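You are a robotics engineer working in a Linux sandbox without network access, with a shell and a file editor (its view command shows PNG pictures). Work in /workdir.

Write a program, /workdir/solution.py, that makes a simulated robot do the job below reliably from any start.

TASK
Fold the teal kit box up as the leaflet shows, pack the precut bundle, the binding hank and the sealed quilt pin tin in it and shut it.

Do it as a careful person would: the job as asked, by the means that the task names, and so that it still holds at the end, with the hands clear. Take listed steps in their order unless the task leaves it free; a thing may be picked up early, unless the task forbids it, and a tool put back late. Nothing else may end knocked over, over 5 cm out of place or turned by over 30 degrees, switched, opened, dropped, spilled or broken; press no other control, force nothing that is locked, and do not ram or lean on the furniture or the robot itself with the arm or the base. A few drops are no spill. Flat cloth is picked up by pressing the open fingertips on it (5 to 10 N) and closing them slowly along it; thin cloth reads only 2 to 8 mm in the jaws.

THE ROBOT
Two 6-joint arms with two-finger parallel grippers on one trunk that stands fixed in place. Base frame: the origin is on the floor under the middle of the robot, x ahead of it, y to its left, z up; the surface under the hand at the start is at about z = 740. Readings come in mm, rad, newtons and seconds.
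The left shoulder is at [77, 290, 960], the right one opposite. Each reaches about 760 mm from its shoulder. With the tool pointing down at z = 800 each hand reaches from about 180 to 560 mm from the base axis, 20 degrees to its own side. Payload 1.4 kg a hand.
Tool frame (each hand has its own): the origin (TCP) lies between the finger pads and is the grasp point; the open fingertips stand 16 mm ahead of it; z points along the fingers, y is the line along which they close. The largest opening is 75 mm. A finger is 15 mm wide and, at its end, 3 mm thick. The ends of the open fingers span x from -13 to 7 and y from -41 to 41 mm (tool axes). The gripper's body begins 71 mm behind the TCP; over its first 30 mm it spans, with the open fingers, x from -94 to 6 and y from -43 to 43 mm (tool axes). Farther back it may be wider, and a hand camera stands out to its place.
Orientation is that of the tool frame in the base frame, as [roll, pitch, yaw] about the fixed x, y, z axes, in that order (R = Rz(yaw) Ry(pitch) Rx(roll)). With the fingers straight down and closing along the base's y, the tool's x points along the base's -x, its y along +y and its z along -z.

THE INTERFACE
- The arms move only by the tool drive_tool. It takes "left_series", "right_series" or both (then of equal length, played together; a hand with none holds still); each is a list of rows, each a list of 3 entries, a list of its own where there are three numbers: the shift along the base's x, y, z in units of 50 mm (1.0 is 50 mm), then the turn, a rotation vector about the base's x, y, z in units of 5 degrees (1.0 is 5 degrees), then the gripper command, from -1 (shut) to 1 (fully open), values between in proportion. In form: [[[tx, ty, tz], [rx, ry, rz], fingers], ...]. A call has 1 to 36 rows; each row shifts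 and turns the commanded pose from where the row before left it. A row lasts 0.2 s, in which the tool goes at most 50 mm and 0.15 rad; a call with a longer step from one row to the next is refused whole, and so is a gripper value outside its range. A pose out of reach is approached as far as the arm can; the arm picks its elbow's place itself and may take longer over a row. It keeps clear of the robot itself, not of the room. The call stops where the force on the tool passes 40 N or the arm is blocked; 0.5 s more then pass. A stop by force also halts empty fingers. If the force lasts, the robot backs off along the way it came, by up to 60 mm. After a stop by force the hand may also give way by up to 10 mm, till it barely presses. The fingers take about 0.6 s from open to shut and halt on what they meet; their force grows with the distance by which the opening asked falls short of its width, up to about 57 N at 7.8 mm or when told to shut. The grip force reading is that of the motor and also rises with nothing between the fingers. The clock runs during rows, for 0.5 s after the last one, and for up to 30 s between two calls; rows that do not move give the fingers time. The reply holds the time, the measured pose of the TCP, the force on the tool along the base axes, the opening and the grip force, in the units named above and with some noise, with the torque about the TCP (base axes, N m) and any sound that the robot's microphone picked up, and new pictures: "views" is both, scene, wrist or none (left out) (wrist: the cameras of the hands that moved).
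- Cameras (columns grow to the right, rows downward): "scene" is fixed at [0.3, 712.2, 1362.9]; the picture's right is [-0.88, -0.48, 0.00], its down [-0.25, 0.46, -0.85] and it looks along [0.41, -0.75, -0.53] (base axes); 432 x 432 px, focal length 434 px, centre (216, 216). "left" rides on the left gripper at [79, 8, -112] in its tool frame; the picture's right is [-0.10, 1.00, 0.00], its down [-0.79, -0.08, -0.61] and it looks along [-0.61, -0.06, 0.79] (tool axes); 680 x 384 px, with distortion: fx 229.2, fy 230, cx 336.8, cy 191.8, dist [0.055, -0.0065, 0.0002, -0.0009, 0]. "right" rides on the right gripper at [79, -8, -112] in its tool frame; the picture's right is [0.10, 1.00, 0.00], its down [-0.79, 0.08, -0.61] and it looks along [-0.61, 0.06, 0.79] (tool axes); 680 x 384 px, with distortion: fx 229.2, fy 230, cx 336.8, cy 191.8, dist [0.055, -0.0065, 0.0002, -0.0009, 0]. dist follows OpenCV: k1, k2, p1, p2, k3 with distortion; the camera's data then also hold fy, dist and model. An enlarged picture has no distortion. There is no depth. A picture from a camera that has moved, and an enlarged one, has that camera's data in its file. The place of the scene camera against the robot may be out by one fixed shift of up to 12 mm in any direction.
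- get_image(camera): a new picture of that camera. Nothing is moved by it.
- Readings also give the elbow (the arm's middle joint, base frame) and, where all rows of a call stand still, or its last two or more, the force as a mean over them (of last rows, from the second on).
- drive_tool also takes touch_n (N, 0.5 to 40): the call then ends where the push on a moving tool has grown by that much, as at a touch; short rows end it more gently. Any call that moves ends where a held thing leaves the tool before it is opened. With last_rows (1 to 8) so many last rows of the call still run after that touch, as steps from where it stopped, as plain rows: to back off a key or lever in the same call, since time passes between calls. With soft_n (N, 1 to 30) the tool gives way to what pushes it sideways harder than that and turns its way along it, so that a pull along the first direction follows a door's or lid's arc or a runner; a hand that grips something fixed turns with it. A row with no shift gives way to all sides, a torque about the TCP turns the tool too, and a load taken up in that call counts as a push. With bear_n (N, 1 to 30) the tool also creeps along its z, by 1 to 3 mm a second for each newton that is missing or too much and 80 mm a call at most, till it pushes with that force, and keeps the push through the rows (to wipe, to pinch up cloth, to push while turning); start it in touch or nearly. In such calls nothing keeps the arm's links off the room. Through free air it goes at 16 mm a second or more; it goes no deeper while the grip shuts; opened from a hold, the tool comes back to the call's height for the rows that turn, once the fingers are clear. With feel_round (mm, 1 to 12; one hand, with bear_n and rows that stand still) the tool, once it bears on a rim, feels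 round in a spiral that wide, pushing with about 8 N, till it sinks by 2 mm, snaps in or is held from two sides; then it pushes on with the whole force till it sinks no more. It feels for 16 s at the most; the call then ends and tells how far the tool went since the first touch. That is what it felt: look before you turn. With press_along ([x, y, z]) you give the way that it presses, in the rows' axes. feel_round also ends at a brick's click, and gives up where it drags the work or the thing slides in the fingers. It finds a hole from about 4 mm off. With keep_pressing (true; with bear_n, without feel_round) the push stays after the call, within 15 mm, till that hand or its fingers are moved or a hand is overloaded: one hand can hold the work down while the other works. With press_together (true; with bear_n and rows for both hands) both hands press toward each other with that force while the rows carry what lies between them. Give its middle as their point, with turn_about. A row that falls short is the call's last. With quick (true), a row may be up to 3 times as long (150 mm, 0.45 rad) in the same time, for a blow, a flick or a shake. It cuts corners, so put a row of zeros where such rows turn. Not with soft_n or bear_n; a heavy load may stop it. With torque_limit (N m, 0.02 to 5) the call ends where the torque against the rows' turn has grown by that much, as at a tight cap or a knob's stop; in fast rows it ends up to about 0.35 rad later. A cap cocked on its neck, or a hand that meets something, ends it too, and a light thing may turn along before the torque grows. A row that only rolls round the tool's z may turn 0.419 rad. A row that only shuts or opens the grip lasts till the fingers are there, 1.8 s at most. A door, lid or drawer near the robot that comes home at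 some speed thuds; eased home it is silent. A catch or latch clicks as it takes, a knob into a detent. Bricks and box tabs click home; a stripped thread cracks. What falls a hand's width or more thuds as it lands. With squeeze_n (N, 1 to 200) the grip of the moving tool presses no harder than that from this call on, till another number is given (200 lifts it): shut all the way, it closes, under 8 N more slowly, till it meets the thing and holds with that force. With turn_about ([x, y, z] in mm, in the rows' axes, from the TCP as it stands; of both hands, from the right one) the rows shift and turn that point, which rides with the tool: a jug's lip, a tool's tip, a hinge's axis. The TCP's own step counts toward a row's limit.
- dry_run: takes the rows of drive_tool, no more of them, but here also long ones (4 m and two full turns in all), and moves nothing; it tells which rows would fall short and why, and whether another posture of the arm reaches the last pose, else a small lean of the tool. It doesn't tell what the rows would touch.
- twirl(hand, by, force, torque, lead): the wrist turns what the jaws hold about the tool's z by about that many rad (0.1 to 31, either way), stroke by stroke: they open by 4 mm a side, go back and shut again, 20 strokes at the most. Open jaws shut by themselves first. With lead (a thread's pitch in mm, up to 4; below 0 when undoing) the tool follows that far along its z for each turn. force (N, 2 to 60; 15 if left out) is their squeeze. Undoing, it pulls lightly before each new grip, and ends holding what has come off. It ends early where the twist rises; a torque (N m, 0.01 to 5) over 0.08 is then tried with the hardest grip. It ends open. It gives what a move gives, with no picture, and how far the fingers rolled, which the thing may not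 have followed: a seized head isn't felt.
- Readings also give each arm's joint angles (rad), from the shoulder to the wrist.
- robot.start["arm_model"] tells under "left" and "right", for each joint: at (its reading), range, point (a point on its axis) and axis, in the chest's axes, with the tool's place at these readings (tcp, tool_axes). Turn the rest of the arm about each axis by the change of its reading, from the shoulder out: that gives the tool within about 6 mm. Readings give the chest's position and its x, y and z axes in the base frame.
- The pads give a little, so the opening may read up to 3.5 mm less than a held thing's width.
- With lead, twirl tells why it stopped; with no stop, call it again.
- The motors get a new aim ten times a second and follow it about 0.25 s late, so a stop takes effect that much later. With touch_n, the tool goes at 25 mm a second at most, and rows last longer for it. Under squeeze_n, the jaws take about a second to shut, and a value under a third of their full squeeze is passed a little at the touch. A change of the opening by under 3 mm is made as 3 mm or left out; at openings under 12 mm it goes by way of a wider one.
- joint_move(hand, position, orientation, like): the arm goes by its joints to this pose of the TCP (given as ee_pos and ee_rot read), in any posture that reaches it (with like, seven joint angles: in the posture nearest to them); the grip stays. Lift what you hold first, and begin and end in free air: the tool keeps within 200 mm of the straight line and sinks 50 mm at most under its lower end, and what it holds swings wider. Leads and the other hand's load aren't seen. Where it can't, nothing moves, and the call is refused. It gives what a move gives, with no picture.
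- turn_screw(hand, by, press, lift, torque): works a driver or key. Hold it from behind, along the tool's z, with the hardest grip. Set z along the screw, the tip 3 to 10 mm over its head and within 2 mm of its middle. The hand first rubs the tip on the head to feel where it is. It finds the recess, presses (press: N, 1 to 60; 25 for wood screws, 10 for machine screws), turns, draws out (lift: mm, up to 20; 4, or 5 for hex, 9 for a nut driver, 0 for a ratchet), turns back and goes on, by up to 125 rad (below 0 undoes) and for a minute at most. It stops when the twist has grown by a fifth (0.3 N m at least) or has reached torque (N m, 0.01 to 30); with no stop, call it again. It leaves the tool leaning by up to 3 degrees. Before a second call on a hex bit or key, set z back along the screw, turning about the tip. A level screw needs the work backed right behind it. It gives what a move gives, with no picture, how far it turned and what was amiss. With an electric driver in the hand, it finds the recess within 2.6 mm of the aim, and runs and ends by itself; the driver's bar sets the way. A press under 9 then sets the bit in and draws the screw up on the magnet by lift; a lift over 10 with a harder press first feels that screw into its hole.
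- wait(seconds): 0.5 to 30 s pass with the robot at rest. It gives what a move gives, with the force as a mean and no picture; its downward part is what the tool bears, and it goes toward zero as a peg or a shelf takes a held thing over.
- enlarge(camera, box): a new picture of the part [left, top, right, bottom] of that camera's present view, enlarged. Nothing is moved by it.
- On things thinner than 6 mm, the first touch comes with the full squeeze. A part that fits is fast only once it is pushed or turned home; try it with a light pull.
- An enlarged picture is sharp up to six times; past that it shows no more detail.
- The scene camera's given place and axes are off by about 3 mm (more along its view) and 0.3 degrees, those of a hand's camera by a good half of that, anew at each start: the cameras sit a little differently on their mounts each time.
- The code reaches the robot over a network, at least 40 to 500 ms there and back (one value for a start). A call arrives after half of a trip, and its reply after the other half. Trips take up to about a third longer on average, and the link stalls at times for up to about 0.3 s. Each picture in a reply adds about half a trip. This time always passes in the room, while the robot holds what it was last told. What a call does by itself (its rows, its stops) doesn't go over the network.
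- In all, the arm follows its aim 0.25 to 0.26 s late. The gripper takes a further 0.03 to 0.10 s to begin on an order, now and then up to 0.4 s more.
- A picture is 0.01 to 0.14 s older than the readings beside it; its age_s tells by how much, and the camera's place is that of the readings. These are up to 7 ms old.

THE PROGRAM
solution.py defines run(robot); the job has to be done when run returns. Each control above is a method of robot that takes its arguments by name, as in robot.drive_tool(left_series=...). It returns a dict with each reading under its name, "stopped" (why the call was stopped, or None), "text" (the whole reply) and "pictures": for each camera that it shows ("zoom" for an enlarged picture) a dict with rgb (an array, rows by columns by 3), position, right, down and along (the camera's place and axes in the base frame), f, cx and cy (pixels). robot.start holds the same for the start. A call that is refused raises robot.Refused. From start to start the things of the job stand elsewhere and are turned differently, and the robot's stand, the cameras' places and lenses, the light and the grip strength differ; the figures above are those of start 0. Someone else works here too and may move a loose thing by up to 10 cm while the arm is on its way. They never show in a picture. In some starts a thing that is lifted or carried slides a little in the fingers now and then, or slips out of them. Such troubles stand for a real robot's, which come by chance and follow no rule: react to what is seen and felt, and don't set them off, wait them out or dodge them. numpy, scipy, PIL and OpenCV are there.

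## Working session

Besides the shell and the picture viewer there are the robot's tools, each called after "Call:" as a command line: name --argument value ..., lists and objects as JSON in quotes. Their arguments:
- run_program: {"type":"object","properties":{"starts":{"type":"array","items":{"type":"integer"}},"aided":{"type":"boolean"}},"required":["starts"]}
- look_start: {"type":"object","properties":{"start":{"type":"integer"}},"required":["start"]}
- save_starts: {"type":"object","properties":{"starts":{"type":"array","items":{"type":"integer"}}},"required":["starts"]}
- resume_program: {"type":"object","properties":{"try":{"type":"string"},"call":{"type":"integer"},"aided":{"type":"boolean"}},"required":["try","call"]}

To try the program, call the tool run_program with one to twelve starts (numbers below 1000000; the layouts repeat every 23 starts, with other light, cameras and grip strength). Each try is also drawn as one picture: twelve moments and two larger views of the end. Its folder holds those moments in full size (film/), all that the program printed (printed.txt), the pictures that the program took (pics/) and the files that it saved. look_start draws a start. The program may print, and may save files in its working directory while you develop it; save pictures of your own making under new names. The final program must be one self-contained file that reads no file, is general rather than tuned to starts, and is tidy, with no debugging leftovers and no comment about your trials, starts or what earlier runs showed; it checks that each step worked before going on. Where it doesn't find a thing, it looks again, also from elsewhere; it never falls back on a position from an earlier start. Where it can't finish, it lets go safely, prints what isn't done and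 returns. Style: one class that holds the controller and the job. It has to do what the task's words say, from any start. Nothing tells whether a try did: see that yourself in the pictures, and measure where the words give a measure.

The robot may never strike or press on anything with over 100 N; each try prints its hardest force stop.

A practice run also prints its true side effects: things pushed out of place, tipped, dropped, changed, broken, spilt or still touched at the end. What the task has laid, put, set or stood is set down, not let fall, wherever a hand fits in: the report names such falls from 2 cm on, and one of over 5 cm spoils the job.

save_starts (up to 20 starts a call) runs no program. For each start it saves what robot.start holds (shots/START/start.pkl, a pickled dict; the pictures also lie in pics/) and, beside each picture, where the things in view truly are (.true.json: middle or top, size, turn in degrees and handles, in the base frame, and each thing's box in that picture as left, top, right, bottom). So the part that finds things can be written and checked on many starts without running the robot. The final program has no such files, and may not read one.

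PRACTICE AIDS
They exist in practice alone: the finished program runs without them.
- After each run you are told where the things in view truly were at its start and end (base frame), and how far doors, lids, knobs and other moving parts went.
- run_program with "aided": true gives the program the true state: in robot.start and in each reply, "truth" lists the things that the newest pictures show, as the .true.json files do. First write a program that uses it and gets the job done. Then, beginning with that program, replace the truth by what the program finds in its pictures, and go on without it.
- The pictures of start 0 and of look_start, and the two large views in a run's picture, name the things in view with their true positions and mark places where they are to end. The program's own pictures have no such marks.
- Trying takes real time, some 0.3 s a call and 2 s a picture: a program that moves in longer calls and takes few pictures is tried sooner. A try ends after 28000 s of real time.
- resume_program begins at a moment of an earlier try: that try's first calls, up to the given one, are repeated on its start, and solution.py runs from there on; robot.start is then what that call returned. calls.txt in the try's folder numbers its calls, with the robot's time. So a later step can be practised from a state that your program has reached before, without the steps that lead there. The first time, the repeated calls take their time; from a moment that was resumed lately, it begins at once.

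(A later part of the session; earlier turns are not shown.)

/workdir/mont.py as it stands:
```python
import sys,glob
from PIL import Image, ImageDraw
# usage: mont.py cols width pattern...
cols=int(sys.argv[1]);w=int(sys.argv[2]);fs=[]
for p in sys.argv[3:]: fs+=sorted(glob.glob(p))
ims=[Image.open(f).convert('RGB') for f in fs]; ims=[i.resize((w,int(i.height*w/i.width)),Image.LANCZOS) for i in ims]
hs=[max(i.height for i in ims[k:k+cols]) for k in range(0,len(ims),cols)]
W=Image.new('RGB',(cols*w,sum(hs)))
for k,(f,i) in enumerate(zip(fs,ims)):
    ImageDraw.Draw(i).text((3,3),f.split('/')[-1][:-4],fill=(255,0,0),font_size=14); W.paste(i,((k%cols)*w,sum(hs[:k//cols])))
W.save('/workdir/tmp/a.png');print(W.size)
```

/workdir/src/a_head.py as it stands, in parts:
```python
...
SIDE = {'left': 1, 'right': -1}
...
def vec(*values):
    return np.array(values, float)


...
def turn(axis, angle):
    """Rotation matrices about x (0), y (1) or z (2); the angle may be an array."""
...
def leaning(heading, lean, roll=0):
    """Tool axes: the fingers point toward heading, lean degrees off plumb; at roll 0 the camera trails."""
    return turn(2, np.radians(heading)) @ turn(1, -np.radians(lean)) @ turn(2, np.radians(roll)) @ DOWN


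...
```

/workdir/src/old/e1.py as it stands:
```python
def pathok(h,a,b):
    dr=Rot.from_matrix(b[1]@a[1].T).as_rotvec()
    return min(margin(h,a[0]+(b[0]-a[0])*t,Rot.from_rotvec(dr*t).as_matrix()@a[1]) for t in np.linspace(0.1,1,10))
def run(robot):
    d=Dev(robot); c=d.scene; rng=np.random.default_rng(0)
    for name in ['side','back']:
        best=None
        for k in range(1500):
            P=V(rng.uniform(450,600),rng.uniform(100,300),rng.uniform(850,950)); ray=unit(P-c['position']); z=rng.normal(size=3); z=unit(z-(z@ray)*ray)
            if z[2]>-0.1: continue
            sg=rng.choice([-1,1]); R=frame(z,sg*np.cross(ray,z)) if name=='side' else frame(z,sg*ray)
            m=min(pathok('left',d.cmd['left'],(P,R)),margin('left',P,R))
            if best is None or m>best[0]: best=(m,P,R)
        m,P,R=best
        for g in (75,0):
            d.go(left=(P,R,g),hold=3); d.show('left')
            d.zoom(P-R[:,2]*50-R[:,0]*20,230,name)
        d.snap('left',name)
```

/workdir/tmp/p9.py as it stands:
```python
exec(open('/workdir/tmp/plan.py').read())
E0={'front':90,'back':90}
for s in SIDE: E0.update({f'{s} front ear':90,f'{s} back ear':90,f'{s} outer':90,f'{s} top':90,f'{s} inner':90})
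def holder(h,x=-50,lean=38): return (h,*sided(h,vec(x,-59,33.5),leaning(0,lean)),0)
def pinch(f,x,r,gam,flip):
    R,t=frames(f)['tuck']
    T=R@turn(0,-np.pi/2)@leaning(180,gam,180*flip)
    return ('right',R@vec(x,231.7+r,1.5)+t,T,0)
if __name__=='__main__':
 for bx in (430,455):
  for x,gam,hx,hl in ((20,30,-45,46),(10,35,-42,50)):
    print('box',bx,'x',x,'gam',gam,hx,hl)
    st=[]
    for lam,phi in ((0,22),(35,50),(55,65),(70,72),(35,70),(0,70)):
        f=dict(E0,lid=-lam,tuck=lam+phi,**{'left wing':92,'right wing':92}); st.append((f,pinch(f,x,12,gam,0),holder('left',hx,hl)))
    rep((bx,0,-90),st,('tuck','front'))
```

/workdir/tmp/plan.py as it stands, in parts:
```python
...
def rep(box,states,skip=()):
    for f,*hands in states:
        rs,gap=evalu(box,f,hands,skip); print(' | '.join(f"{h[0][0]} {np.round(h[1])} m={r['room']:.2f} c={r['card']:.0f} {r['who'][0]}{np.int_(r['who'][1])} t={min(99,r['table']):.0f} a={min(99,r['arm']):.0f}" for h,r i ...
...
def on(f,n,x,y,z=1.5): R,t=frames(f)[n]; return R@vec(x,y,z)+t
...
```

```bash
cd /workdir && cat src/d_shut.py src/dev.py src/e1.py mk.sh
```

```text
    # ---------------------------------------------------------------- shutting the box

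    def straddle(self, side, name, folds, x, y, lean, gap=0.0, ahead=None):
        """An aim with a panel between the fingers, which come from one side and lean so far off the panel's y.

        The place is one on the flat blank, as for the left side; ahead sets the finger on the inner face off the panel.
        """
        axes, shift = self.panel_frames(folds)[name]
        point, tool = sided(side, vec(x, y, 1.5 if ahead is None else 1.5 + ahead - gap / 2), leaning(0, lean))
        return self.aim(axes @ point + shift, axes @ turn(0, -np.pi / 2) @ tool, gap)

    def along_lid(self, side, force, folds=None):
        """A force given in the axes of the lid, as for the left side."""
        return self.box_frame()[1] @ self.panel_frames(folds)['lid'][0] @ (vec(SIDE[side], 1, 1) * force)

    def bend_wing(self, side):
        """Pinches a wing and turns it forward with the wrist."""
        name = f'{side} wing'

        def at(angle, gap=0.0):
            return self.straddle(side, name, {name: angle}, -111, 179, 60, gap)

        self.approach(side, at(self.fold[name] + 8, 44), 45)
        self.log('width', self.grip(side, 0.0, 55))
        self.move(50, **{side: [at(angle) for angle in np.linspace(self.fold[name] + 8, 111, 7)]})
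        self.note('over', side)
        self.move(50, **{side: [at(90), at(66)]})
        self.grip(side, 30.0)
        self.back_out(side, 45)
        self.fold[name] = 60
        self.note('free')

    def crimp(self, side, rows, lean, folds=None):
        """Sweeps a bent flap over with the front finger and then pinches it flat against the lid."""
        way = [self.straddle(side, 'lid', folds, x, y, lean, gap, ahead)._replace(force=self.along_lid(side, force, folds))
               for x, y, ahead, gap, *force in rows]
        self.approach(side, way[0], 30)
        self.push_along(side, way[1:3], most=3, within=4)
        self.note('part', side)
        self.push_along(side, way[3:-2], most=3, within=4)
        self.note('swept', side)
        self.move(30, squeeze_n=25, **{side: way[-2]})
        self.log('width', self.grip(side, 0.0, 25))
        self.note('flat', side)
        self.move(40, **{side: way[-1]})
        self.back_out(side, 60)

    def fold_wing(self, side):
        self.bend_wing(side)
        self.crimp(side, ((-124, 172, 28, 52, 0, 0, 0), (-100, 172, 28, 50, 0.8, 0, 0.2), (-87, 172, 30, 48, 2, 0, 0),
                          (-74, 172, 30, 40, 3, 0, -0.5), (-62, 172, 27, 32, 3, 0, 0),
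                          (-62, 172, 1.5, 0, 1.2, 0, 0), (-72, 172, 32, 48, 0, 0, 0)), 68)
        self.fold[f'{side} wing'] = 92
        self.note('free')

    def bend_tuck(self):
        """Pinches the tuck and bends it with the wrist while the lid is laid back under the hand."""
        def at(back, ahead, force=0.0, pull=0.0, gap=0.0):
            folds = {'lid': 90 - self.fold['back'] - back, 'tuck': back + ahead}
            return self.straddle('right', 'tuck', folds, -20, 254, 30, gap)._replace(force=self.along_lid('right', (0, pull, -force), folds))

        back = 97 - self.fold['back'] - self.fold['lid']
        self.approach('right', at(back, 22, gap=50), 40)
        self.move(30, squeeze_n=55, right=at(back, 22, 0.7))
        self.log('width', self.grip('right', 0.0, 55))
        self.move(left=self.aimed('left', force=self.force['left'] - 2.5 * self.box_frame()[1][:, 1]))
        with suppress(Setback):
            self.move(50, right=[at(*row) for row in ((25, 32, 2.5), (37, 42, 3.3), (48, 54, 4, 0.5), (58, 66, 4.6, 1.7), (66, 74, 5, 3))])
        self.note('over', 'right')
        self.move(60, right=[at(*row) for row in ((55, 50, 2), (40, 42, 0), (18, 52, -1), (-2, 60, -2))], left=[self.front_grip('left', 88, 15)] * 4)
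        self.note('back', 'right')
        self.move(right=at(8, 62, gap=44))
        self.back_out('right', 50)
        self.fold.update(lid=-15, tuck=73)
        self.note('free')

    def fold_tuck(self):
        self.crimp('right', ((-15, 272, 3, 54, 0, 0, 0), (-15, 246, 3, 52, 0, -0.7, 0), (-15, 234, 3, 48, 0, -2, 0),
                             (-15, 221, 3, 42, 0, -3, 0), (-15, 208, 4, 33, 0, -3, 0),
                             (-15, 206, 1.5, 0, 0, -1.2, 0), (-15, 222, 24, 48, 0, 0, 0)), 62, {'lid': self.fold['lid'] + 15})
        self.fold['tuck'] = 95
        self.note('free')

    def astride(self, rows):
        """Aims of the right hand astride the tuck's crease.

        A row has the lid's opening, the back fingertip's place down the lid or past the crease, the tool's pitch,
        the gap and the force.
        """
        way = []
        for opening, down, past, pitch, gap, *force in rows:
            point = self.on_panel('lid', vec(0, 231.7 - down, 0), {'lid': 180 - self.fold['back'] - opening})[0]
            pitched = turn(0, np.radians(pitch))
            way.append(self.aim(point - pitched @ (0, gap / 2, past), pitched @ leaning(180, 12), gap, (0, *force)))
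        return way

    def shut_lid(self):
        start = 180 - self.fold['back'] - self.fold['lid']
        way = self.astride([(opening, 0, 20, 48, 74, -0.8, -2) for opening in np.linspace(start - 3, 50, 6)])
        self.approach('right', way[0]._replace(tip=way[0].tip + 14 * UP), 55)
        self.move(30, right=way)
        self.push_along('right', self.astride(((43, 22, 0, 40, 74, -1.4, -2.6), (37, 24, 0, 30, 74, -1.5, -3))), most=4, speed=30)
        self.note('p3', 'right')
        self.push_along('right', self.astride(((36, 24, 0, 26, 46, -1.4, -3), (35, 24, 0, 26, 30, -1.2, -3.2))), most=4, speed=30)
        self.note('p4', 'right')
        self.call('get_image', camera='left')
        self.push_along('right', self.astride(((27, 24, 0, 32, 30, -1, -3.6), (18, 24, 0, 38, 30, -0.8, -4))), most=4, speed=30)
        self.note('p5', 'right')
        self.call('get_image', camera='left')
        self.push_along('right', self.astride(((15, 24, 0, 20, 40, -0.8, -4.2), (12, 24, 0, 6, 56, -0.6, -4.4), (0, 24, 0, 4, 60, 0, -5))), most=6, speed=30)
        self.note('p6', 'right')
        self.call('get_image', camera='left')
        self.move(20, right=self.astride(((0, 24, 0, 4, 60, 0, -14),)))
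        self.note('p7', 'right')
        self.withdraw('right', (0, 0, 110))
        self.note('free')
        self.call('get_image', camera='left')


import pickle, base64, time
from PIL import Image
np.set_printoptions(precision=1, suppress=True, linewidth=200)
TRUE={'front wall':'front','back wall':'back','lid':'lid','tuck flap':'tuck'}
for s_ in SIDE:
    for a_,b_ in (('front ear','front ear'),('back ear','back ear'),('outer wall','outer'),('wall top','top'),('inner wall','inner'),('lid wing','wing')): TRUE[f'{s_} {a_}']=f'{s_} {b_}'
class Dev(KitBoxPacker):
    def __init__(s,robot):
        s.calls=0; s.n=0; s.T={}; s.tfold={}; s.tbox=None; s.scene_cam=None
        if STATE:
            s.robot=robot; s.reading=robot.start; s.__dict__.update(pickle.loads(base64.b64decode(STATE)))
        else:
            KitBoxPacker.__init__(s,robot); s.tfold=dict(s.fold); s.scene_cam={k:v for k,v in robot.start['pictures']['scene'].items() if k!='rgb'}
        s.take(robot.start)
    def log(s,*a): print(*a)
    def take(s,r):
        if r.get('truth') and r.get('pictures'): s.fresh={TRUE.get(t['name'].replace('teal kit box ','')) for t in r['truth']}|getattr(s,'fresh',set())
        elif not r.get('pictures'): s.fresh=set()
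        for t in r.get('truth') or []:
            n=t['name'].replace('teal kit box ',''); s.T[n]=t
            if n in TRUE: s.tfold[TRUE[n]]=t['now']
            if n=='teal kit box': s.tbox=vec(*t['centre'][:2],t['yaw'])
    def call(s,tool,**a):
        r=KitBoxPacker.call(s,tool,**a); s.calls+=1; s.take(r)
        extra=[l for l in r['text'].split('\n') if l and not l.startswith(('left_','right_','left joints','right joints','chest','clock','truth','stops so far'))]
        if extra and tool=='drive_tool': print('  >>',extra)
        if 'click' in r['text'].lower(): print('  CLICK')
        for cam,p in (r.get('pictures') or {}).items():
            s.n+=1; Image.fromarray(p['rgb']).save(f'p{s.n:03d}_{cam}.png')
            pickle.dump({'pic':p,'cam':cam,'q':{h:s.joints(h) for h in SIDE},'reading':{k:v for k,v in s.reading.items() if k not in('pictures','truth')},'bias':dict(s.bias),'lead':{h:v.copy() for h,v in s.lead.items()},'mounts':s.mounts,'gap':dict(s.gap),'box':s.box,'fold':dict(s.fold),'tbox':s.tbox,'tfold':dict(s.tfold),'T':dict(s.T),'seen':[t['name'] for t in r.get('truth') or []]},open(f'p{s.n:03d}_{cam}.pkl','wb'))
        return r
    def mark(s,name):
        st={k:v for k,v in s.__dict__.items() if k not in('robot','reading')}
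        open(f'state_{name}.txt','w').write(base64.b64encode(pickle.dumps(st)).decode()); print('MARK',name,s.calls,'t=%.0f'%s.reading['clock'])
    def show(s,h,tag=''):
        a=s.aimed(h); B=s.box_frame()[1]; print(f"{tag} {h[0]} p={s.in_box(s.tip(h))} err={(s.tip(h)-a.tip)@B} F={a.force@B} w={s.reading[h+'_gripper_width']}")
    def trace(s,h,a,extra,off):
        B=s.box_frame()[1]; o=OTHER[h]
        if TRACE: print('   ',s.in_box(a.tip).round(),'e',(s.tip(h)-a.tip)@B,'F%.1f+%.1f'%(np.linalg.norm(a.force),extra),(off@B).round(),s.in_box(s.tip(o)).round())
    def angles(s,tag=''):
        print(tag,s.tbox,s.T['teal kit box'].get('tilt') or '',' '.join(f"{abbr(n)}={v:.0f}{'' if n in s.fresh else '?'}" for n,v in s.tfold.items() if abs(v-SHOWN.get(n,0))>.7)); SHOWN.update({n:v for n,v in s.tfold.items() if abs(v-SHOWN.get(n,0))>.7})
    def zoom(s,p=(0,20,50),size=380,tag=None):
        c=s.scene_cam; d=s.aim(vec(*p),DOWN).tip-c['position']; u=216+c['f']*vec(d@c['right'],d@c['down'])/(d@c['along']); k=int(size/2*c['f']/np.linalg.norm(d)); u=np.clip(u,k,432-k).astype(int)
        s.call('enlarge',camera='scene',box=[int(u[0]-k),int(u[1]-k),int(u[0]+k),int(u[1]+k)])
        if tag: s.angles(tag)
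class Aided(Dev):
    def look(s,*cams,**k):
        v=KitBoxPacker.look(s,*cams,**k); ds=k.get('doubts') or {}
        print('look',s.box,s.tbox is not None and s.box-s.tbox,' '.join(f"{abbr(n)}={s.fold[n]:.0f}/{s.tfold[n]:.0f}" for n in s.fold if n in ds or abs(s.fold[n]-s.tfold[n])>5))
        if CHEAT:
            for n in s.fold:
                if abs(s.fold[n]-s.tfold[n])>CHEAT and n in s.fresh: s.fold[n]=s.tfold[n]
        return v
    def inspect(s,*hands,**k):
        if not ORACLE: return KitBoxPacker.inspect(s,*hands,**k)
        if getattr(s,'DRY',0): return
        for h in hands: s.take_stand(h,k.get('doubts') or {},(5,5,3),[]); s.call('get_image',camera=h)
        s.call('get_image',camera='scene'); s.fold.update(s.tfold); s.box=s.tbox+(5,-1,0); s.angles('oracle')
    def note(s,tag,hand=None):
        if hand: s.show(hand,tag)
        if ZOOM: s.zoom(tag='   ' if hand else tag)
def abbr(n): return ''.join(w[0] for w in n.split()) if ' ' in n else n
SHOWN={}; ORACLE=True; ZOOM=True; CHEAT=0; TRACE=True
def run(robot):
    global TRACE; TRACE=False
    d=Aided(robot); d.fold.update(d.tfold)
    d.travel('left',d.aim(vec(-185,-30,140),leaning(0,35),75))
    d.shut_lid(); d.mark('shut')
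#!/bin/bash
# mk.sh exp.py [statefile]
cd /workdir
{ cat src/[a-d]_*.py; if [ -n "$2" ]; then echo "STATE='$(cat $2)'"; else echo "STATE=None"; fi; cat src/dev.py $1; } > solution.py && python3 -m py_compile solution.py
```

```bash
cd /workdir && cat src/d_fold.py
```

```text
    # ---------------------------------------------------------------- handling the card

    def hold(self, hand, point, axes, gap=0.0, force=14.0, brace=(0, 0)):
        """Pins the blank to the table with the fingertips, pushing partly along the fingers to spare the wrist."""
        push = force * (0.25 * axes[:, 2] * (1, 1, 0) - UP) + vec(*brace, 0)
        self.travel(hand, self.aim(vec(*point, 22), axes, gap))
        self.move(40, **{hand: [self.aim(vec(*point, 5), axes, gap), self.aim(vec(*point, 3), axes, gap, -4 * UP),
                                self.aim(vec(*point, 3), axes, gap, push)]})

    def drag(self, shift, swing, reach=95):
        """One stroke of both hands on the flat blank; it follows by about half of the fingers' way."""
        ways = {}
        for hand, s in SIDE.items():
            ways[hand] = []
            for t in np.linspace(0, 1, 4 + int(abs(swing) / 10)):
                arm = turn(2, np.radians((t - 0.5) * swing)) @ vec(0, s * reach, 0)
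                tip = vec(*(self.box[:2] + (t - 0.2) * shift), TABLE + 3) + arm
                ways[hand].append(Aim(tip, self.natural(hand, tip, 28), 0.0, -7 * UP))
        for hand, way in ways.items():
            self.travel(hand, way[0]._replace(tip=way[0].tip + 22 * UP, force=np.zeros(3)))
        self.move(50, **{hand: [self.aimed(hand, -20 * UP), way[0]] for hand, way in ways.items()})
        self.move(70, **{hand: [b._replace(force=b.force + 2.5 * unit(b.tip - a.tip)) for a, b in zip(way, way[1:])]
                         for hand, way in ways.items()})
        self.move(**{hand: [self.aimed(hand, self.tip(hand) - self.aimed(hand).tip + up * UP, force=np.zeros(3))
                            for up in (0, 45)] for hand in ways})

    def slide_blank(self, goal):
        for _ in range(16):
            shift, swing = goal[:2] - self.box[:2], wrap(goal[2] - self.box[2])
            way = np.linalg.norm(shift)
            if way < 12 and abs(swing) < 4:
                return
            shift, swing = shift * min(1, 50 / way), np.clip(swing, -32, 32)
            self.drag(shift * (1.25 + 4 / max(way, 8)), swing * (1.5 + 6 / max(abs(swing), 3)))
            self.box = self.box + (*shift, swing)
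            self.look('left', 'right', box=(12, 12, 6))
        raise Setback('the blank does not slide into place')

    def crease_force(self, name, angle, lever):
        """The force that holds a crease at an angle: card springs back by two fifths of its bend."""
        length = np.ptp(PANELS[name].outline @ PANELS[name].axis)
        return max(0.3, CREASE_STIFFNESS * length * min(angle - self.fold[name], 6.6 + 0.4 * angle) / lever)

    def lift_edge(self, hand, name, point, folds, squeeze):
        """Curls a short flap up by the friction of one finger on its end, far enough to set its crease."""
        outward, point, gap = vec(np.sign(point[0]), 0, 0), vec(*point, 0), 55.0
        start = self.on_panel(name, point)[0]
        axes = turn(1, np.arcsin((start[2] + 8) / gap) * outward[0]) @ leaning(90, 3)
        edge = start * (1, 1, 0) - axes[:, 1] * np.sign(axes[:, 1] @ outward) * gap / 2
        self.travel(hand, self.aim(edge + 9 * outward + (30 + start[2]) * UP, axes, gap))
        self.move(40, free=True, **{hand: self.aim(edge + 9 * outward + 5 * UP, axes, gap)})
        self.move(20, **{hand: self.aim(edge + 8 * outward, axes, gap, -2.5 * UP)})
        self.move(15, **{hand: [self.aim(edge, axes, gap, -2 * UP - 3.3 * outward)] * 2})
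        self.show(hand, 'in')
        way = []
        for t in np.linspace(0, 1, 9):
            now = {key: self.fold[key] + t * (angle - self.fold[key]) for key, angle in folds.items()}
            place, normal = self.on_panel(name, point, now)
            along = self.on_panel(name, point - outward, now)[0] - place
            push = min(squeeze, 2.8 + 10 * t) * along + self.crease_force(name, now[name], 55) * normal
            way.append(self.aim(edge + place - start, axes, gap, push))
        for leg in (way[:3],way[3:6],way[6:]):
            self.move(25, **{hand: leg})
            self.show(hand, 'up'); self.call('get_image', camera=hand); self.angles()
        self.move(60, **{hand: way[-2:2:-2]})
        self.withdraw(hand, 18 * outward + 15 * UP)

    def arc(self, name, table, angles, inward=0.0, side='left'):
        """Aims that push a panel round its crease with shut fingers.

        The table's rows give, by angle: the place along the crease, the radius and the tool's heading, lean and roll
        (as for the left half of the box).
        """
        panel, table, way = PANELS[name], np.array(table, float), []
        parent, shift = self.panel_frames()[panel.parent]
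        hinge, axis = vec(*panel.hinge, 1.5), vec(*panel.axis, 0)
        for angle in angles:
            _, along, radius, *tool = (np.interp(angle, table[:, 0], column) for column in table.T)
            outward, normal = np.array([np.cross(UP, axis), UP]) @ spin(axis * np.radians(angle)).T
            force = self.crease_force(name, angle, radius) * (normal - inward * outward)
            place, axes = sided(side, along * np.abs(axis), leaning(*tool))
            way.append(self.aim(shift + parent @ (hinge + place + radius * outward), axes, 0.0, parent @ force))
        return way

    def get_under(self, hand, first, offset):
        """Slides the shut fingers along the table from an offset in the box frame to the first aim of a stroke."""
        offset, first = self.box_frame()[1] @ offset, first._replace(force=np.zeros(3))
        self.travel(hand, first._replace(tip=first.tip + 1.5 * offset + 25 * UP))
        self.move(50, free=True, **{hand: first._replace(tip=first.tip + offset + 2 * UP)})
        self.settle(hand)
        self.move(40, **{hand: first._replace(force=-unit(offset))})

    def go_back(self, hand, way):
        self.move(100, **{hand: [aim._replace(force=np.zeros(3)) for aim in way[::-1]]})

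    # ---------------------------------------------------------------- the folds

    def raise_lid(self):
        self.hold('right', (-20, 5), leaning(95, 28), 70, 15)
        for _ in range(5):
            if self.on_panel('left wing', vec(-135, 190, 0))[0][2] > 9:
                break
            self.lift_edge('left', 'tuck', (-45, 283), (0, 1), {'back': 18, 'lid': 33, 'tuck': 3}, (-1, 0), 24,
                           3.0 if self.fold['lid'] < 2 else 1.8)
            self.inspect('left', doubts={'back': 2, 'lid': 6, 'tuck': 2}, box=(3, 3, 2))

    def start_front_wall(self):
        self.withdraw('right', (0, 0, 20))
        self.hold('right', (-20, -78), leaning(95, 28), 70, 15)
        table = (125, -104, 236, -12, 60, 90), (179.5, -106, 238, 0, 60, 90)
        way = [aim._replace(force=0.7 * UP) for aim in self.arc('front', table, np.linspace(179.5, 131, 8))]
        self.get_under('left', way[0], (-42, 8, 0))
        self.move(70, left=way[1:])
        self.note('tilted', 'left')
        self.go_back('left', way[1:])
        self.withdraw('left', (-60, 20, 0))
        self.withdraw('right', (0, 0, 20))
        self.fold['front'] = 12
        self.inspect('left', 'right', doubts={'front': 8, 'back': 5, 'lid': 5, 'left wing': 5})

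    def start_back_wall(self):
        self.hold('right', (-20, 5), leaning(95, 28), 70, 15)
        table = (1, -106, 120, 0, 60, 90), (90, -98, 136, -18, 60, 90)
        way = self.arc('back', table, np.linspace(1, 86, 9), -0.2)
        self.get_under('left', way[0], (-42, 8, 0))
        self.push_along('left', way[1:], within=8)
        self.note('part', 'left')
        self.go_back('left', way[3:])
        self.withdraw('left', (-60, 20, 0))
        self.fold['back'] = 32
        self.inspect('left', doubts={'back': 8, 'lid': 8, 'left wing': 8})
        self.withdraw('right', (0, 0, 20))

    def finish_back_wall(self, angle=172):
        self.hold('right', (-80, -27), leaning(92, 54, 89), force=9.5)
        self.look('left', box=(3, 3, 2))
        table = ((10, -84, 64, -20, 60, 90), (50, -76, 58, -25, 60, 90), (90, -70, 52, -25, 52, 90),
                 (120, -62, 52, -35, 36, 88), (150, -55, 52, -45, 20, 85))
        way = self.arc('back', table, np.linspace(self.fold['back'] - 14, angle - 5, 15), 0.1)
        self.get_under('left', way[0], (-50, 25, 0))
        self.push_along('left', way[1:-2])
        self.push_along('left', [aim._replace(force=1.5 * aim.force) for aim in way[-2:]], most=10)
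        self.note('over', 'left')
        self.go_back('left', way[4:])
        self.withdraw('left', (-50, 30, 20))
        self.fold.update({'back': 92, 'lid': -4, 'left back ear': -35, 'right back ear': -35})
        self.inspect('left', doubts={'back': 12, 'lid': 8, 'left wing': 8, 'left back ear': 12, 'right back ear': 12})
        self.withdraw('right', (0, 0, 20))

    def fold_front_wall(self, angle=155):
        self.park('right')
        self.hold('left', (-28, 14), leaning(13, 28, -15), force=22, brace=(0, -2.5))
        self.inspect('right', doubts={'front': 8}, box=(3, 3, 2))
        table = (0, 28, 48, 85, 59, -72), (150, 28, 50, 103, 59, -90)
        way = self.arc('front', table, np.linspace(3, angle - 5, 13), 0.1)
        self.get_under('right', way[0], (-3, -24, 0))
        self.note('under', 'right')
        self.push_along('right', way[1:])
        self.note('over', 'right')
        self.go_back('right', way[4:])
        self.withdraw('right', (0, -30, 20))
        self.fold.update({'front': 84, 'left front ear': -9, 'right front ear': -9})
        self.inspect('right', doubts={'front': 30})
        self.withdraw('left', (0, 0, 20))

    def front_grip(self, hand, angle=None, force=0.0):
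        """The aim of a hand that pinches the front wall on its own side."""
        angle = self.fold['front'] if angle is None else angle
        point = self.on_panel('front', vec(-45, -91, 1.5), {'front': angle})[0]
        return self.aim(*sided(hand, point, turn(0, np.radians(90 - angle)) @ leaning(0, 44)), 0.0,
                        force * vec(0.15 * SIDE[hand], 0, -1))

    def take_box(self, hand):
        self.approach(hand, self.front_grip(hand)._replace(gap=34.0), 70)
        width = self.grip(hand, 0.0)
        self.log('width', width)

    def let_go_box(self, hand):
        self.move(40, **{hand: self.front_grip(hand)})
        self.grip(hand, 26.0)
        self.back_out(hand, 50)

    def shift_box(self, hand, goal):
        """Slides the box to a pose by its front wall."""
        start, way = self.box.copy(), []
        change = vec(*(goal[:2] - start[:2]), wrap(goal[2] - start[2]))
        for t in np.linspace(0, 1, 3 + int(abs(change[2]) / 12)):
            self.box = start + t * change
            aim = self.front_grip(hand)
            way.append(aim._replace(tip=aim.tip + 2 * UP))
        self.move(70, **{hand: way + [self.front_grip(hand)]})

    def tip_box(self, hand, degrees):
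        """The aim at which a hand that pinches the front wall has tipped the box toward its own side."""
        pivot = self.aim(vec(-(98 if self.fold[f'{hand} inner'] > 45 else 219) * SIDE[hand], 0, 0), DOWN).tip
        swing, level = spin(self.box_frame()[1][:, 1] * -np.radians(degrees) * SIDE[hand]), self.front_grip(hand)
        return level._replace(tip=pivot + swing @ (level.tip - pivot), axes=swing @ level.axes, force=0.4 * UP)

    def fold_ear(self, side, wall, angle=170):
        name = f'{side} {wall} ear'
        table = {'back': ((-72, 88, 62, 20, 49, 55), (-25, 88, 43, 18, 48, 75), (150, 88, 43, 38, 54, 103)),
                 'front': ((-35, -88, 43, 25, 48, 8), (150, -88, 43, 1, 50, 8))}[wall]
        way = self.arc(name, table, np.linspace(self.fold[name] - {'back': 32, 'front': 24}[wall], angle - 6, 13), 0.1, side)
        self.approach(side, way[0])
        self.push_along(side, way[1:], most=4)
        self.note('over', side)
        self.go_back(side, way[6:])
        self.back_out(side)
        self.fold[name] = 88

    def right_back_wall(self, side):
        table = (40, -84, 42, 6, 59, 90), (90, -84, 42, 0, 59, 90)
        way = self.arc('back', table, np.linspace(self.fold['back'] - 28, 86, 4), 0.1, side)
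        self.approach(side, way[0], 45)
        self.push_along(side, [aim._replace(force=1.5 * unit(aim.force)) for aim in way[1:]], most=1.5)
        self.note('upright', side)
        self.go_back(side, way[1:])
        self.back_out(side, 45)
        self.note('free', side)

    def rolling(self, side, rows):
        """Aims for rolling a side wall; a row has the leading fingertip's place, the tool's tilt and pitch, the gap and the force."""
        way = []
        for x, y, z, tilt, pitch, gap, fx, fz in rows:
            tilted = turn(1, -np.radians(tilt))
            point, axes = sided(side, vec(x, y, z) - tilted[:, 0] * gap / 2, tilted @ leaning(90, pitch))
            way.append(self.aim(point, axes, gap, (fx * SIDE[side], 0, fz)))
        return way

    def raise_side(self, side):
        holder, way = OTHER[side], self.rolling(side, (
            (-202, 3, 6, 50, 30, 0, 0.1, 0.3), (-203, 3, 25, 50, 30, 0, 0.2, 1), (-194, 3, 50, 50, 30, 0, 0.5, 1),
            (-174, 3, 74, 50, 30, 20, 0.9, 0.8), (-149, 3, 92, 50, 32, 50, 1.2, 0.6), (-124, 3, 101, 50, 34, 72, 1.5, 0.3),
            (-102, 3, 103, 50, 36, 72, 1.8, 0)))
        self.move(40, **{holder: self.tip_box(holder, 7)})
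        self.get_under(side, way[0], (-30 * SIDE[side], 0, 0))
        self.move(40, **{holder: [self.front_grip(holder), self.front_grip(holder, 86, 15)]})
        self.note('down', side)
        self.push_along(side, way[1:], most=2, within=4)
        self.move(40, **{holder: self.front_grip(holder, 90, 15)})
        self.note('up', side)
        self.mark('up')

    def roll_side(self, side):
        self.push_along(side, self.rolling(side, (
            (-89, 3, 104, 50, 40, 72, 2.5, -0.5), (-77, 3, 101, 50, 40, 72, 2.5, -1.2), (-66, 3, 94, 50, 40, 72, 2.5, -2.5),
            (-55, 6, 79, 42, 41, 63, 1.5, -3), (-50, 10, 62, 30, 43, 59, 1, -3.5))), most=3, within=4)
        for aim in self.rolling(side, (
                (-53, 14, 44, 18, 45, 51, 1, -3.5), (-61, 17, 29, 5, 47, 42, 1, -2.5), (-72, 18, 20, -5, 48, 31, 0.5, -0.5))):
            with suppress(Setback):
                self.move(40, **{side: aim})
        self.note('low', side)
        self.mark('low')
        for squeeze in (30, 35, 40, 40):
            with suppress(Setback):
                self.move(15, squeeze_n=squeeze, **{side: self.rolling(side, [(-93, 18, 24, 2, 48, 0, 0, 2.5)] * 2)})
            width = self.grip(side, 0.0, squeeze)
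            self.note('pinch', side)
            self.log('width', width, self.grip(side, 0.0, 5), self.reading[side + '_grip_force'])
            if width < 11:
                break
        self.mark('pinch')
        self.press_side(side)

    def press_side(self, side):
        for depth, force in ((18, 6), (12, 12), (8, 18), (6, 24)):
            aim, = self.rolling(side, [(-94.5, 18, depth, 0, 48, 0, 0, 0)])
            with suppress(Setback):
                self.move(20, **{side: aim._replace(gap=self.gap[side], force=force * self.box_frame()[1] @ (0, 0.3, -1))})
            self.note('press %s' % self.reading[side + '_contact_force'], side)
        self.move(40, **{side: self.aimed(side, self.tip(side) - self.aimed(side).tip, force=np.zeros(3))})
        self.grip(side, 34.0)
        self.back_out(side, 65)
```

```bash
cd /workdir && ls runs/064_start19 runs/062_start19 | head -80; cat tmp/plan.py; cat tmp/p11.py
```

```text
runs/062_start19:
calls.txt
film
film.png
p120_zoom.pkl
p120_zoom.png
p121_zoom.pkl
p121_zoom.png
p122_zoom.pkl
p122_zoom.png
p123_zoom.pkl
p123_zoom.png
p124_left.pkl
p124_left.png
p125_scene.pkl
p125_scene.png
pics
printed.txt
solution.py
state_t2.txt
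state_t3.txt

runs/064_start19:
calls.txt
film
film.png
p126_zoom.pkl
p126_zoom.png
pics
printed.txt
solution.py
exec(open('/workdir/tmp/off.py').read())
from scipy.spatial import ConvexHull
_g=open('/workdir/src/geo.py').read(); exec(_g[_g.index('def boxv'):_g.index('_H={}')])
d=fresh(); _L={}
def hull(g):
    g=round(g/5)*5
    if g not in _L: _L[g]=np.concatenate([surf(v,6 if i in(0,2) else 14) for i,v in enumerate(pieces(g))])
    return _L[g]
EDG={n:(p.outline,np.array([unit(e)[::-1]*(1,-1) for e in np.roll(p.outline,-1,0)-p.outline])) for n,p in PANELS.items()}
for n,p in PANELS.items():
    H=ConvexHull(p.outline); EDG[n]=H.equations
_F={}
def frames(f):
    k=tuple(sorted(f.items()))
    if k not in _F: d.fold={n:0. for n in d.fold}; _F[k]=d.panel_frames(f)
    return _F[k]
def cardist(f,P,skip=()):
    out=[]
    for n,(R,t) in frames(f).items():
        if n in skip: out.append(np.full(len(P),999.)); continue
        Q=(P-t)@R; e=(Q[:,:2]@EDG[n][:,:2].T+EDG[n][:,2]).max(1); out.append(np.hypot(np.maximum(e,0),np.maximum(np.abs(Q[:,2]-1.5)-1.5,0)))
    out=np.array(out); return out.min(0),out.argmin(0)
NAMES=list(PANELS)
def evalu(box,f,hands,skip=()):
    d.box=np.array(box,float); out=[]; qs={}
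    for h,p,R,g in hands:
        a=d.aim(vec(*p),R,g); q=d.inverse(h,a.tip,a.axes); qs[h]=q
        H=hull(g); H=H[-H[:,2]>14]; P=H@R.T+p; c,w=cardist(f,P,skip); sc=np.maximum(1,60/-H[:,2]); i=(c*sc).argmin()
        r=dict(room=d.joint_room(q),card=(c*sc)[i]-1.0*(c<1).sum(),who=(NAMES[w[i]],H[i].round().tolist()),table=((P[:,2]-1)*sc).min(),arm=99)
        if q is not None:
            C,rad=d.spheres(h,q[None],g); k=rad>=35; c,w=cardist(f,d.in_box(C[0][k])); r['arm']=min((c-rad[k]).min(),d.clearances(h,q[None],g)[0,1][rad>=30].min()+8); _F.pop((),0)
        out.append(r)
    gap=99
    if len(hands)==2 and all(q is not None for q in qs.values()):
        (A,ra),(B,rb)=[d.spheres(h,qs[h][None],g) for h,p,R,g in hands]; gap=(np.linalg.norm(A[0][:,None]-B[0],axis=-1)-ra[:,None]-rb).min()
    return out,gap
def near(box): return [np.add(box,e) for e in((15,-12,5),(15,12,-5),(-15,0,0))]
def score(box,states,skip=()):
    v=[]
    for f,*hands in states:
        rs,gap=evalu(box,f,hands,skip); v.append((gap-22)/14)
        for r in rs: v+=[r['room']/.2,r['card']/12,r['table']/6,r['arm']/15]
        for b in near(box):
            d.box=b
            for h,p,R,g in hands: a=d.aim(vec(*p),R,g); v.append(d.joint_room(d.inverse(h,a.tip,a.axes))/.15)
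    v=np.array(v); return -np.log(np.exp(-4*np.clip(v,-30,2)).sum())/4
def rep(box,states,skip=()):
    for f,*hands in states:
        rs,gap=evalu(box,f,hands,skip); print(' | '.join(f"{h[0][0]} {np.round(h[1])} m={r['room']:.2f} c={r['card']:.0f} {r['who'][0]}{np.int_(r['who'][1])} t={min(99,r['table']):.0f} a={min(99,r['arm']):.0f}" for h,r in zip(hands,rs)),f'gap={gap:.0f}' if gap!=99 else '')
def search(fn,x0,sd,n=12,pop=24,seed=0,lo=None,hi=None):
    rng=np.random.default_rng(seed); m=np.array(x0,float); sd=np.array(sd,float); best=(fn(m),m)
    for i in range(n):
        X=m+sd*rng.standard_normal((pop,len(m))); X[0]=best[1]
        if lo is not None: X=np.clip(X,lo,hi)
        s=np.array([fn(x) for x in X]); k=np.argsort(-s)[:pop//4]
        if s[k[0]]>best[0]: best=(s[k[0]],X[k[0]])
        sd=.6*sd+.4*np.sqrt(((X[k]-m)**2).mean(0)); m=X[k].mean(0)
    return best
def best(box,make,starts,sd,skip=(),bonus=lambda x:0,**kw):
    R=[search(lambda x:score(box,make(x),skip)+bonus(x),x0,sd,**kw) for x0 in starts]
    for s,x in R: print('score %.2f'%s,np.round(x).astype(int).tolist())
    x=max(R,key=lambda r:r[0])[1]; rep(box,make(x),skip); return x
def on(f,n,x,y,z=1.5): R,t=frames(f)[n]; return R@vec(x,y,z)+t
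def lerp(a,b,t): return np.asarray(a,float)*(1-t)+np.asarray(b,float)*t
def draw(f,hands,az=-60,el=30,size=420,span=620):
    a,e=np.radians([az,el]); view=vec(np.cos(e)*np.cos(a),np.cos(e)*np.sin(a),np.sin(e)); rt=vec(-np.sin(a),np.cos(a),0); up=np.cross(view,rt); tri=[]
    def add(v,col):
        H=ConvexHull(v)
        for t,eq in zip(v[H.simplices],H.equations):
            if eq[:3]@view>0: tri.append((t,np.array(col)*(.45+.55*abs(eq[:3]@unit(view+vec(0,0,.8)+.5*rt)))))
    for n,(R,t) in frames(f).items(): add(np.array([[x,y,z] for x,y in PANELS[n].outline for z in(0,3)])@R.T+t,(40,190,190))
    for h,p,R,g in hands:
        for v in pieces(g): add(v@R.T+p,(230,120,90) if h=='left' else (130,130,240))
    img=np.full((size,size,3),235,np.uint8); Zb=np.full((size,size),-1e9); yy,xx=np.mgrid[:size,:size]
    for t,col in tri:
        t=t-vec(0,20,60); u=np.c_[t@rt,-t@up]*size/span+size/2; m=np.zeros((size,size),np.uint8); cv2.fillConvexPoly(m,np.round(u*16).astype('i4'),1,shift=4)
        try: c=np.linalg.solve(np.c_[u,np.ones(3)],t@view)
        except Exception: continue
        k=m>0; z=np.clip(c[0]*xx[k]+c[1]*yy[k]+c[2],(t@view).min(),(t@view).max()); ok=z>Zb[k]; Zb[yy[k][ok],xx[k][ok]]=z[ok]; img[yy[k][ok],xx[k][ok]]=col
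    return img
def strength(box,h,p,R,f=None):
    d.box=np.array(box,float); a=d.aim(vec(*p),R,0,(0.25*R[:,2]*(1,1,0)-UP) if f is None else f); q=d.inverse(h,a.tip,a.axes)
    if q is None: return 0
    return 1/(np.abs(d.jacobian(h,q)@a.force/JOINT_STIFFNESS)/(MOST_WIND-JOINT_LAG)).max()
__name__='x'
exec(open('/workdir/tmp/p9.py').read())
d.box=vec(426,0,-90)
for p in ((20,85,215),(20,72,150)):
  print(p)
  for pitch in (0,8,15,22,30):
    print(pitch,' '.join('%5.2f'%d.joint_room(d.inverse('right',*d.aim(vec(*p),turn(0,np.radians(pitch))@leaning(180,l))[:2])) for l in (15,25,35,45,55)))
print('low')
for pitch in (45,52,58,64,70):
    print(pitch,' '.join('%5.2f'%d.joint_room(d.inverse('right',*d.aim(vec(15,-30,75),turn(0,np.radians(pitch))@leaning(180,l))[:2])) for l in (15,25,35,45,55,62)))
```

View /workdir/start0/pics/000_scene.png

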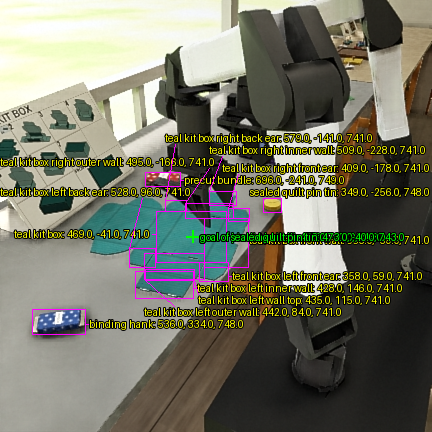

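```bash
cd /workdir && python3 mont.py 3 420 runs/062_start19/p12[0-3]_zoom.png runs/062_start19/p124_left.png runs/064_start19/p126_zoom.png; tail -30 runs/062_start19/printed.txt; tail -20 runs/063_start19/printed.txt
```

```text
(1260, 840)
part r p=[ 13.7  77.7 179. ] err=[-0.3  2.2  2.2] F=[ 0.   0.  -2.3] w=49.7
    [421.  -2. -91.]  front=89 back=91 lid=-14 tuck=104 lfe=90? lbe=90? lw=93 lo=90 lt=80 li=99 rfe=90 rbe=90? rw=94 ro=90? rt=88? ri=91
swept r p=[ 15.3  73.4 154.4] err=[1.7 5.6 3.7] F=[ 0.   0.1 -4. ] w=32.9
    [421.  -2. -91.]  lid=-16 tuck=146
width 5.9
flat r p=[ 14.3  52.6 150.9] err=[-0.7 -2.2  2.5] F=[ 0.   0.  -1.2] w=5.9
    [421.  -2. -91.]  lid=1 tuck=172
free [421.  -2. -91.] 1 front=89 lid=-11 tuck=95
MARK t2 564 t=914
  >> ["left hand out of reach, approached as far as the arm can: row 1 (row 1: the arm can't take that pose from this posture; short by 0.0 mm and 0.052 rad)"]
resync left [ -6.6 -34.4  19.4 -22.1 -37.4 -59.8]
oracle [425.   0. -91.]  lid=-12
MARK t3 573 t=931
p1 r p=[ -1.1  31.4 138.5] err=[-1.1  2.7  6.9] F=[-0.  -0.8 -2. ] w=74.5
    [425.   0. -91.]  front=89 back=91 lid=6 tuck=95 lfe=90? lbe=90? lw=93 lo=90 lt=80 li=99 rfe=90? rbe=90? rw=94 ro=90? rt=88 ri=91
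p2 r p=[  0.  -26.  107.8] err=[ 0.  -2.1  0.3] F=[-0.  -0.8 -2. ] w=74.5
    [424.   0. -91.] 1 lid=39
p3 r p=[ -3.7 -25.6 100.3] err=[-3.7 10.5 10.2] F=[-0. -1. -2.] w=74.5
    [421.   1. -91.]  lid=44
p4 r p=[ -4.7 -10.  104.2] err=[-4.7 14.6 12.8] F=[-0.   0.5 -2.2] w=49.7
    [414.   1. -91.]  lid=34 tuck=125
p5 r p=[-4.2 -4.  92.9] err=[-4.2 27.3 18.8] F=[ 0.   0.5 -3.2] w=45.1
    [413.   2. -91.]  lid=37 tuck=140
p6 r p=[ -5.9 -22.6  76.1] err=[-5.9 35.4 18.1] F=[ 0.  0. -6.] w=72.4
    [398.   4. -92.]  tuck=112
p7 r p=[ -3.8 -20.2  70.7] err=[-3.8 37.8 12.7] F=[  0.   0. -14.] w=72.8
    [398.   4. -92.]  lid=40 tuck=117
free [416.  -4. -92.] 20 lid=9 tuck=116
MARK shut 599 t=965
```

View /workdir/tmp/a.png

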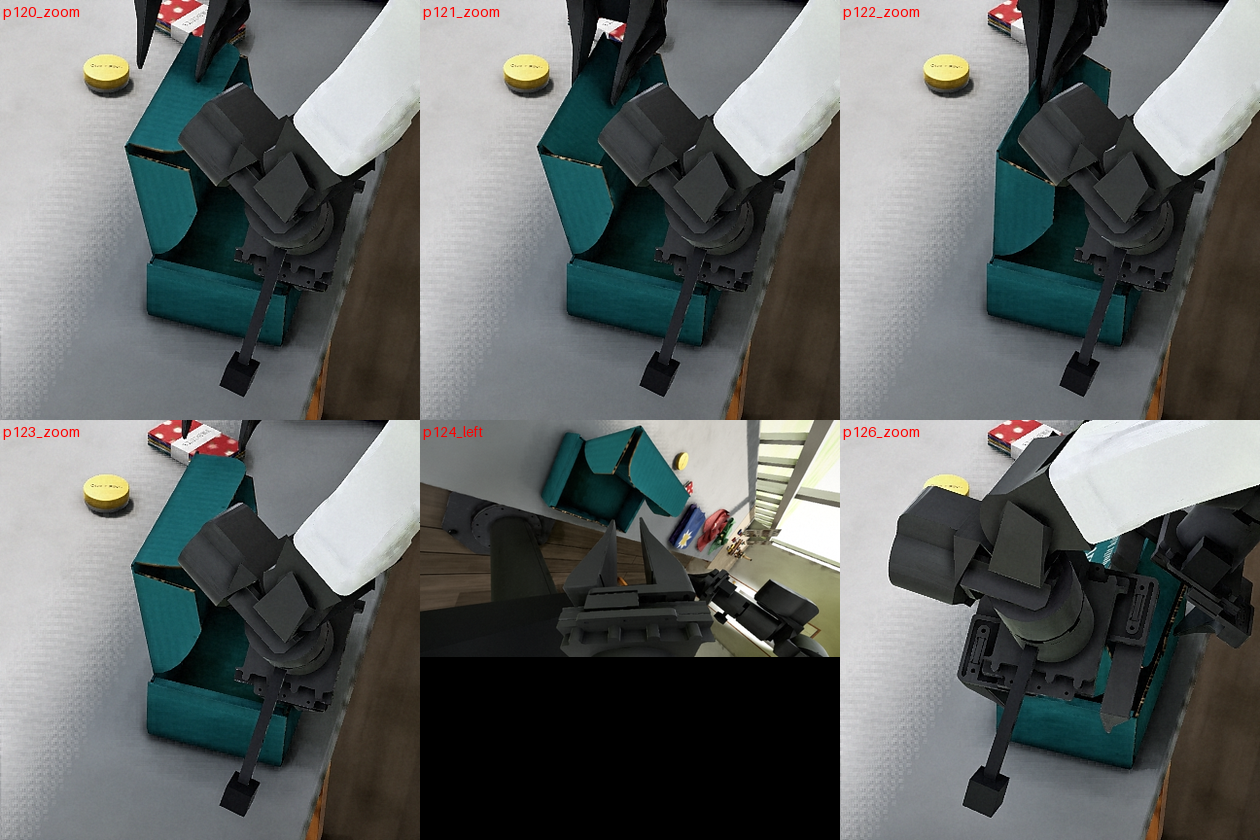

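```bash
cd /workdir && cat > tmp/p12.py <<'E'
exec(open('/workdir/tmp/plan.py').read())
F={'front':90,'back':90}
for s in SIDE: F.update({f'{s} front ear':90,f'{s} back ear':90,f'{s} outer':90,f'{s} top':90,f'{s} inner':90,f'{s} wing':93})
box=(426,0,-90)
def carry(al,h,lean,x=15,depth=26):
    f=F|{'lid':90-al,'tuck':180-2*h if h>4 else 172}
    apex=on(f,'lid',x,231.7); P=turn(0,np.radians(90-al-h))
    return f,('right',apex+P@vec(0,0,-depth*np.cos(np.radians(h))),P@leaning(180,lean),6+2*depth*np.sin(np.radians(h)) if h>4 else 6)
hold=('left',on(F,'front',-45,-91),leaning(0,44),3)
rep(box,[carry(a,0,l)+(hold,) for a,l in ((90,62),(85,50),(80,40),(72,28))])
rep(box,[carry(a,h,28) for a,h in ((60,0),(50,0),(40,0),(40,18),(30,18),(22,18),(14,18),(10,18))])
for pos in ((-45,205),(-60,205)):
  for l,hd,roll in ((35,0,0),(45,0,0),(45,-20,0),(40,0,90),(40,-20,0)):
    f,r=carry(14,18,28); print(pos,l,hd,roll,end=' '); rep(box,[(f,r,('left',on(f,'lid',*pos,0),leaning(hd,l,roll),0))])
E
python3 tmp/p12.py
```

```text
r [ 15.  59. 148.] m=0.55 c=-38 tuck[-11   2 -16] t=99 a=63 | l [-45. -59.  34.] m=0.87 c=-6 front[  2   2 -33] t=48 a=38 gap=83
r [ 15.  51. 148.] m=0.79 c=-27 tuck[ -7   2 -16] t=99 a=63 | l [-45. -59.  34.] m=0.87 c=-6 front[  2   2 -33] t=48 a=31 gap=75
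r [ 15.  44. 147.] m=0.92 c=-22 tuck[ -7   2 -16] t=99 a=63 | l [-45. -59.  34.] m=0.87 c=-6 front[  2   2 -33] t=48 a=25 gap=58
r [ 15.  32. 144.] m=1.00 c=-16 tuck[ -7   2 -16] t=99 a=63 | l [-45. -59.  34.] m=0.87 c=-6 front[  2   2 -33] t=48 a=21 gap=29
r [ 15.  15. 136.] m=1.07 c=-16 tuck[ -7   2 -16] t=99 a=63 
r [ 15.   2. 127.] m=0.86 c=-13 tuck[ -7   2 -16] t=99 a=63 
r [ 15.  -9. 117.] m=0.68 c=-15 tuck[ -7   2 -16] t=99 a=63 
r [ 15. -16. 112.] m=0.90 c=15 lid[  6 -10 -29] t=99 a=63 
r [ 15. -24.  99.] m=0.71 c=15 tuck[  6  10 -29] t=99 a=63 
r [ 15. -28.  87.] m=0.60 c=15 lid[  6 -10 -29] t=94 a=42 
r [ 15. -31.  74.] m=0.53 c=15 lid[  6 -10 -29] t=71 a=17 
r [ 15. -32.  68.] m=0.39 c=4 front[  6  19 -26] t=59 a=-4 
(-45, 205) 35 0 0 r [ 15. -31.  74.] m=0.53 c=15 lid[  6 -10 -29] t=71 a=17 | l [-45. -26.  82.] m=1.01 c=29 lid[  6  -7 -16] t=99 a=63 gap=39
(-45, 205) 45 0 0 r [ 15. -31.  74.] m=0.53 c=15 lid[  6 -10 -29] t=71 a=17 | l [-45. -26.  82.] m=0.84 c=20 lid[  6  -7 -16] t=95 a=63 gap=46
(-45, 205) 45 -20 0 r [ 15. -31.  74.] m=0.53 c=15 lid[  6 -10 -29] t=71 a=17 | l [-45. -26.  82.] m=0.58 c=25 lid[  6  -7 -16] t=95 a=63 gap=52
(-45, 205) 40 0 90 r [ 15. -31.  74.] m=0.53 c=15 lid[  6 -10 -29] t=71 a=17 | l [-45. -26.  82.] m=0.89 c=24 lid[  6   7 -16] t=99 a=63 gap=51
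(-45, 205) 40 -20 0 r [ 15. -31.  74.] m=0.53 c=15 lid[  6 -10 -29] t=71 a=17 | l [-45. -26.  82.] m=0.62 c=29 lid[  6  -7 -16] t=99 a=63 gap=45
(-60, 205) 35 0 0 r [ 15. -31.  74.] m=0.53 c=15 lid[  6 -10 -29] t=71 a=17 | l [-60. -26.  82.] m=1.00 c=29 lid[  6  -7 -16] t=99 a=63 gap=43
(-60, 205) 45 0 0 r [ 15. -31.  74.] m=0.53 c=15 lid[  6 -10 -29] t=71 a=17 | l [-60. -26.  82.] m=0.83 c=20 lid[  6  -7 -16] t=95 a=63 gap=53
(-60, 205) 45 -20 0 r [ 15. -31.  74.] m=0.53 c=15 lid[  6 -10 -29] t=71 a=17 | l [-60. -26.  82.] m=0.53 c=25 lid[  6  -7 -16] t=95 a=63 gap=60
(-60, 205) 40 0 90 r [ 15. -31.  74.] m=0.53 c=15 lid[  6 -10 -29] t=71 a=17 | l [-60. -26.  82.] m=0.88 c=24 lid[  6   7 -16] t=99 a=63 gap=65
(-60, 205) 40 -20 0 r [ 15. -31.  74.] m=0.53 c=15 lid[  6 -10 -29] t=71 a=17 | l [-60. -26.  82.] m=0.57 c=29 lid[  6  -7 -16] t=99 a=63 gap=52
```

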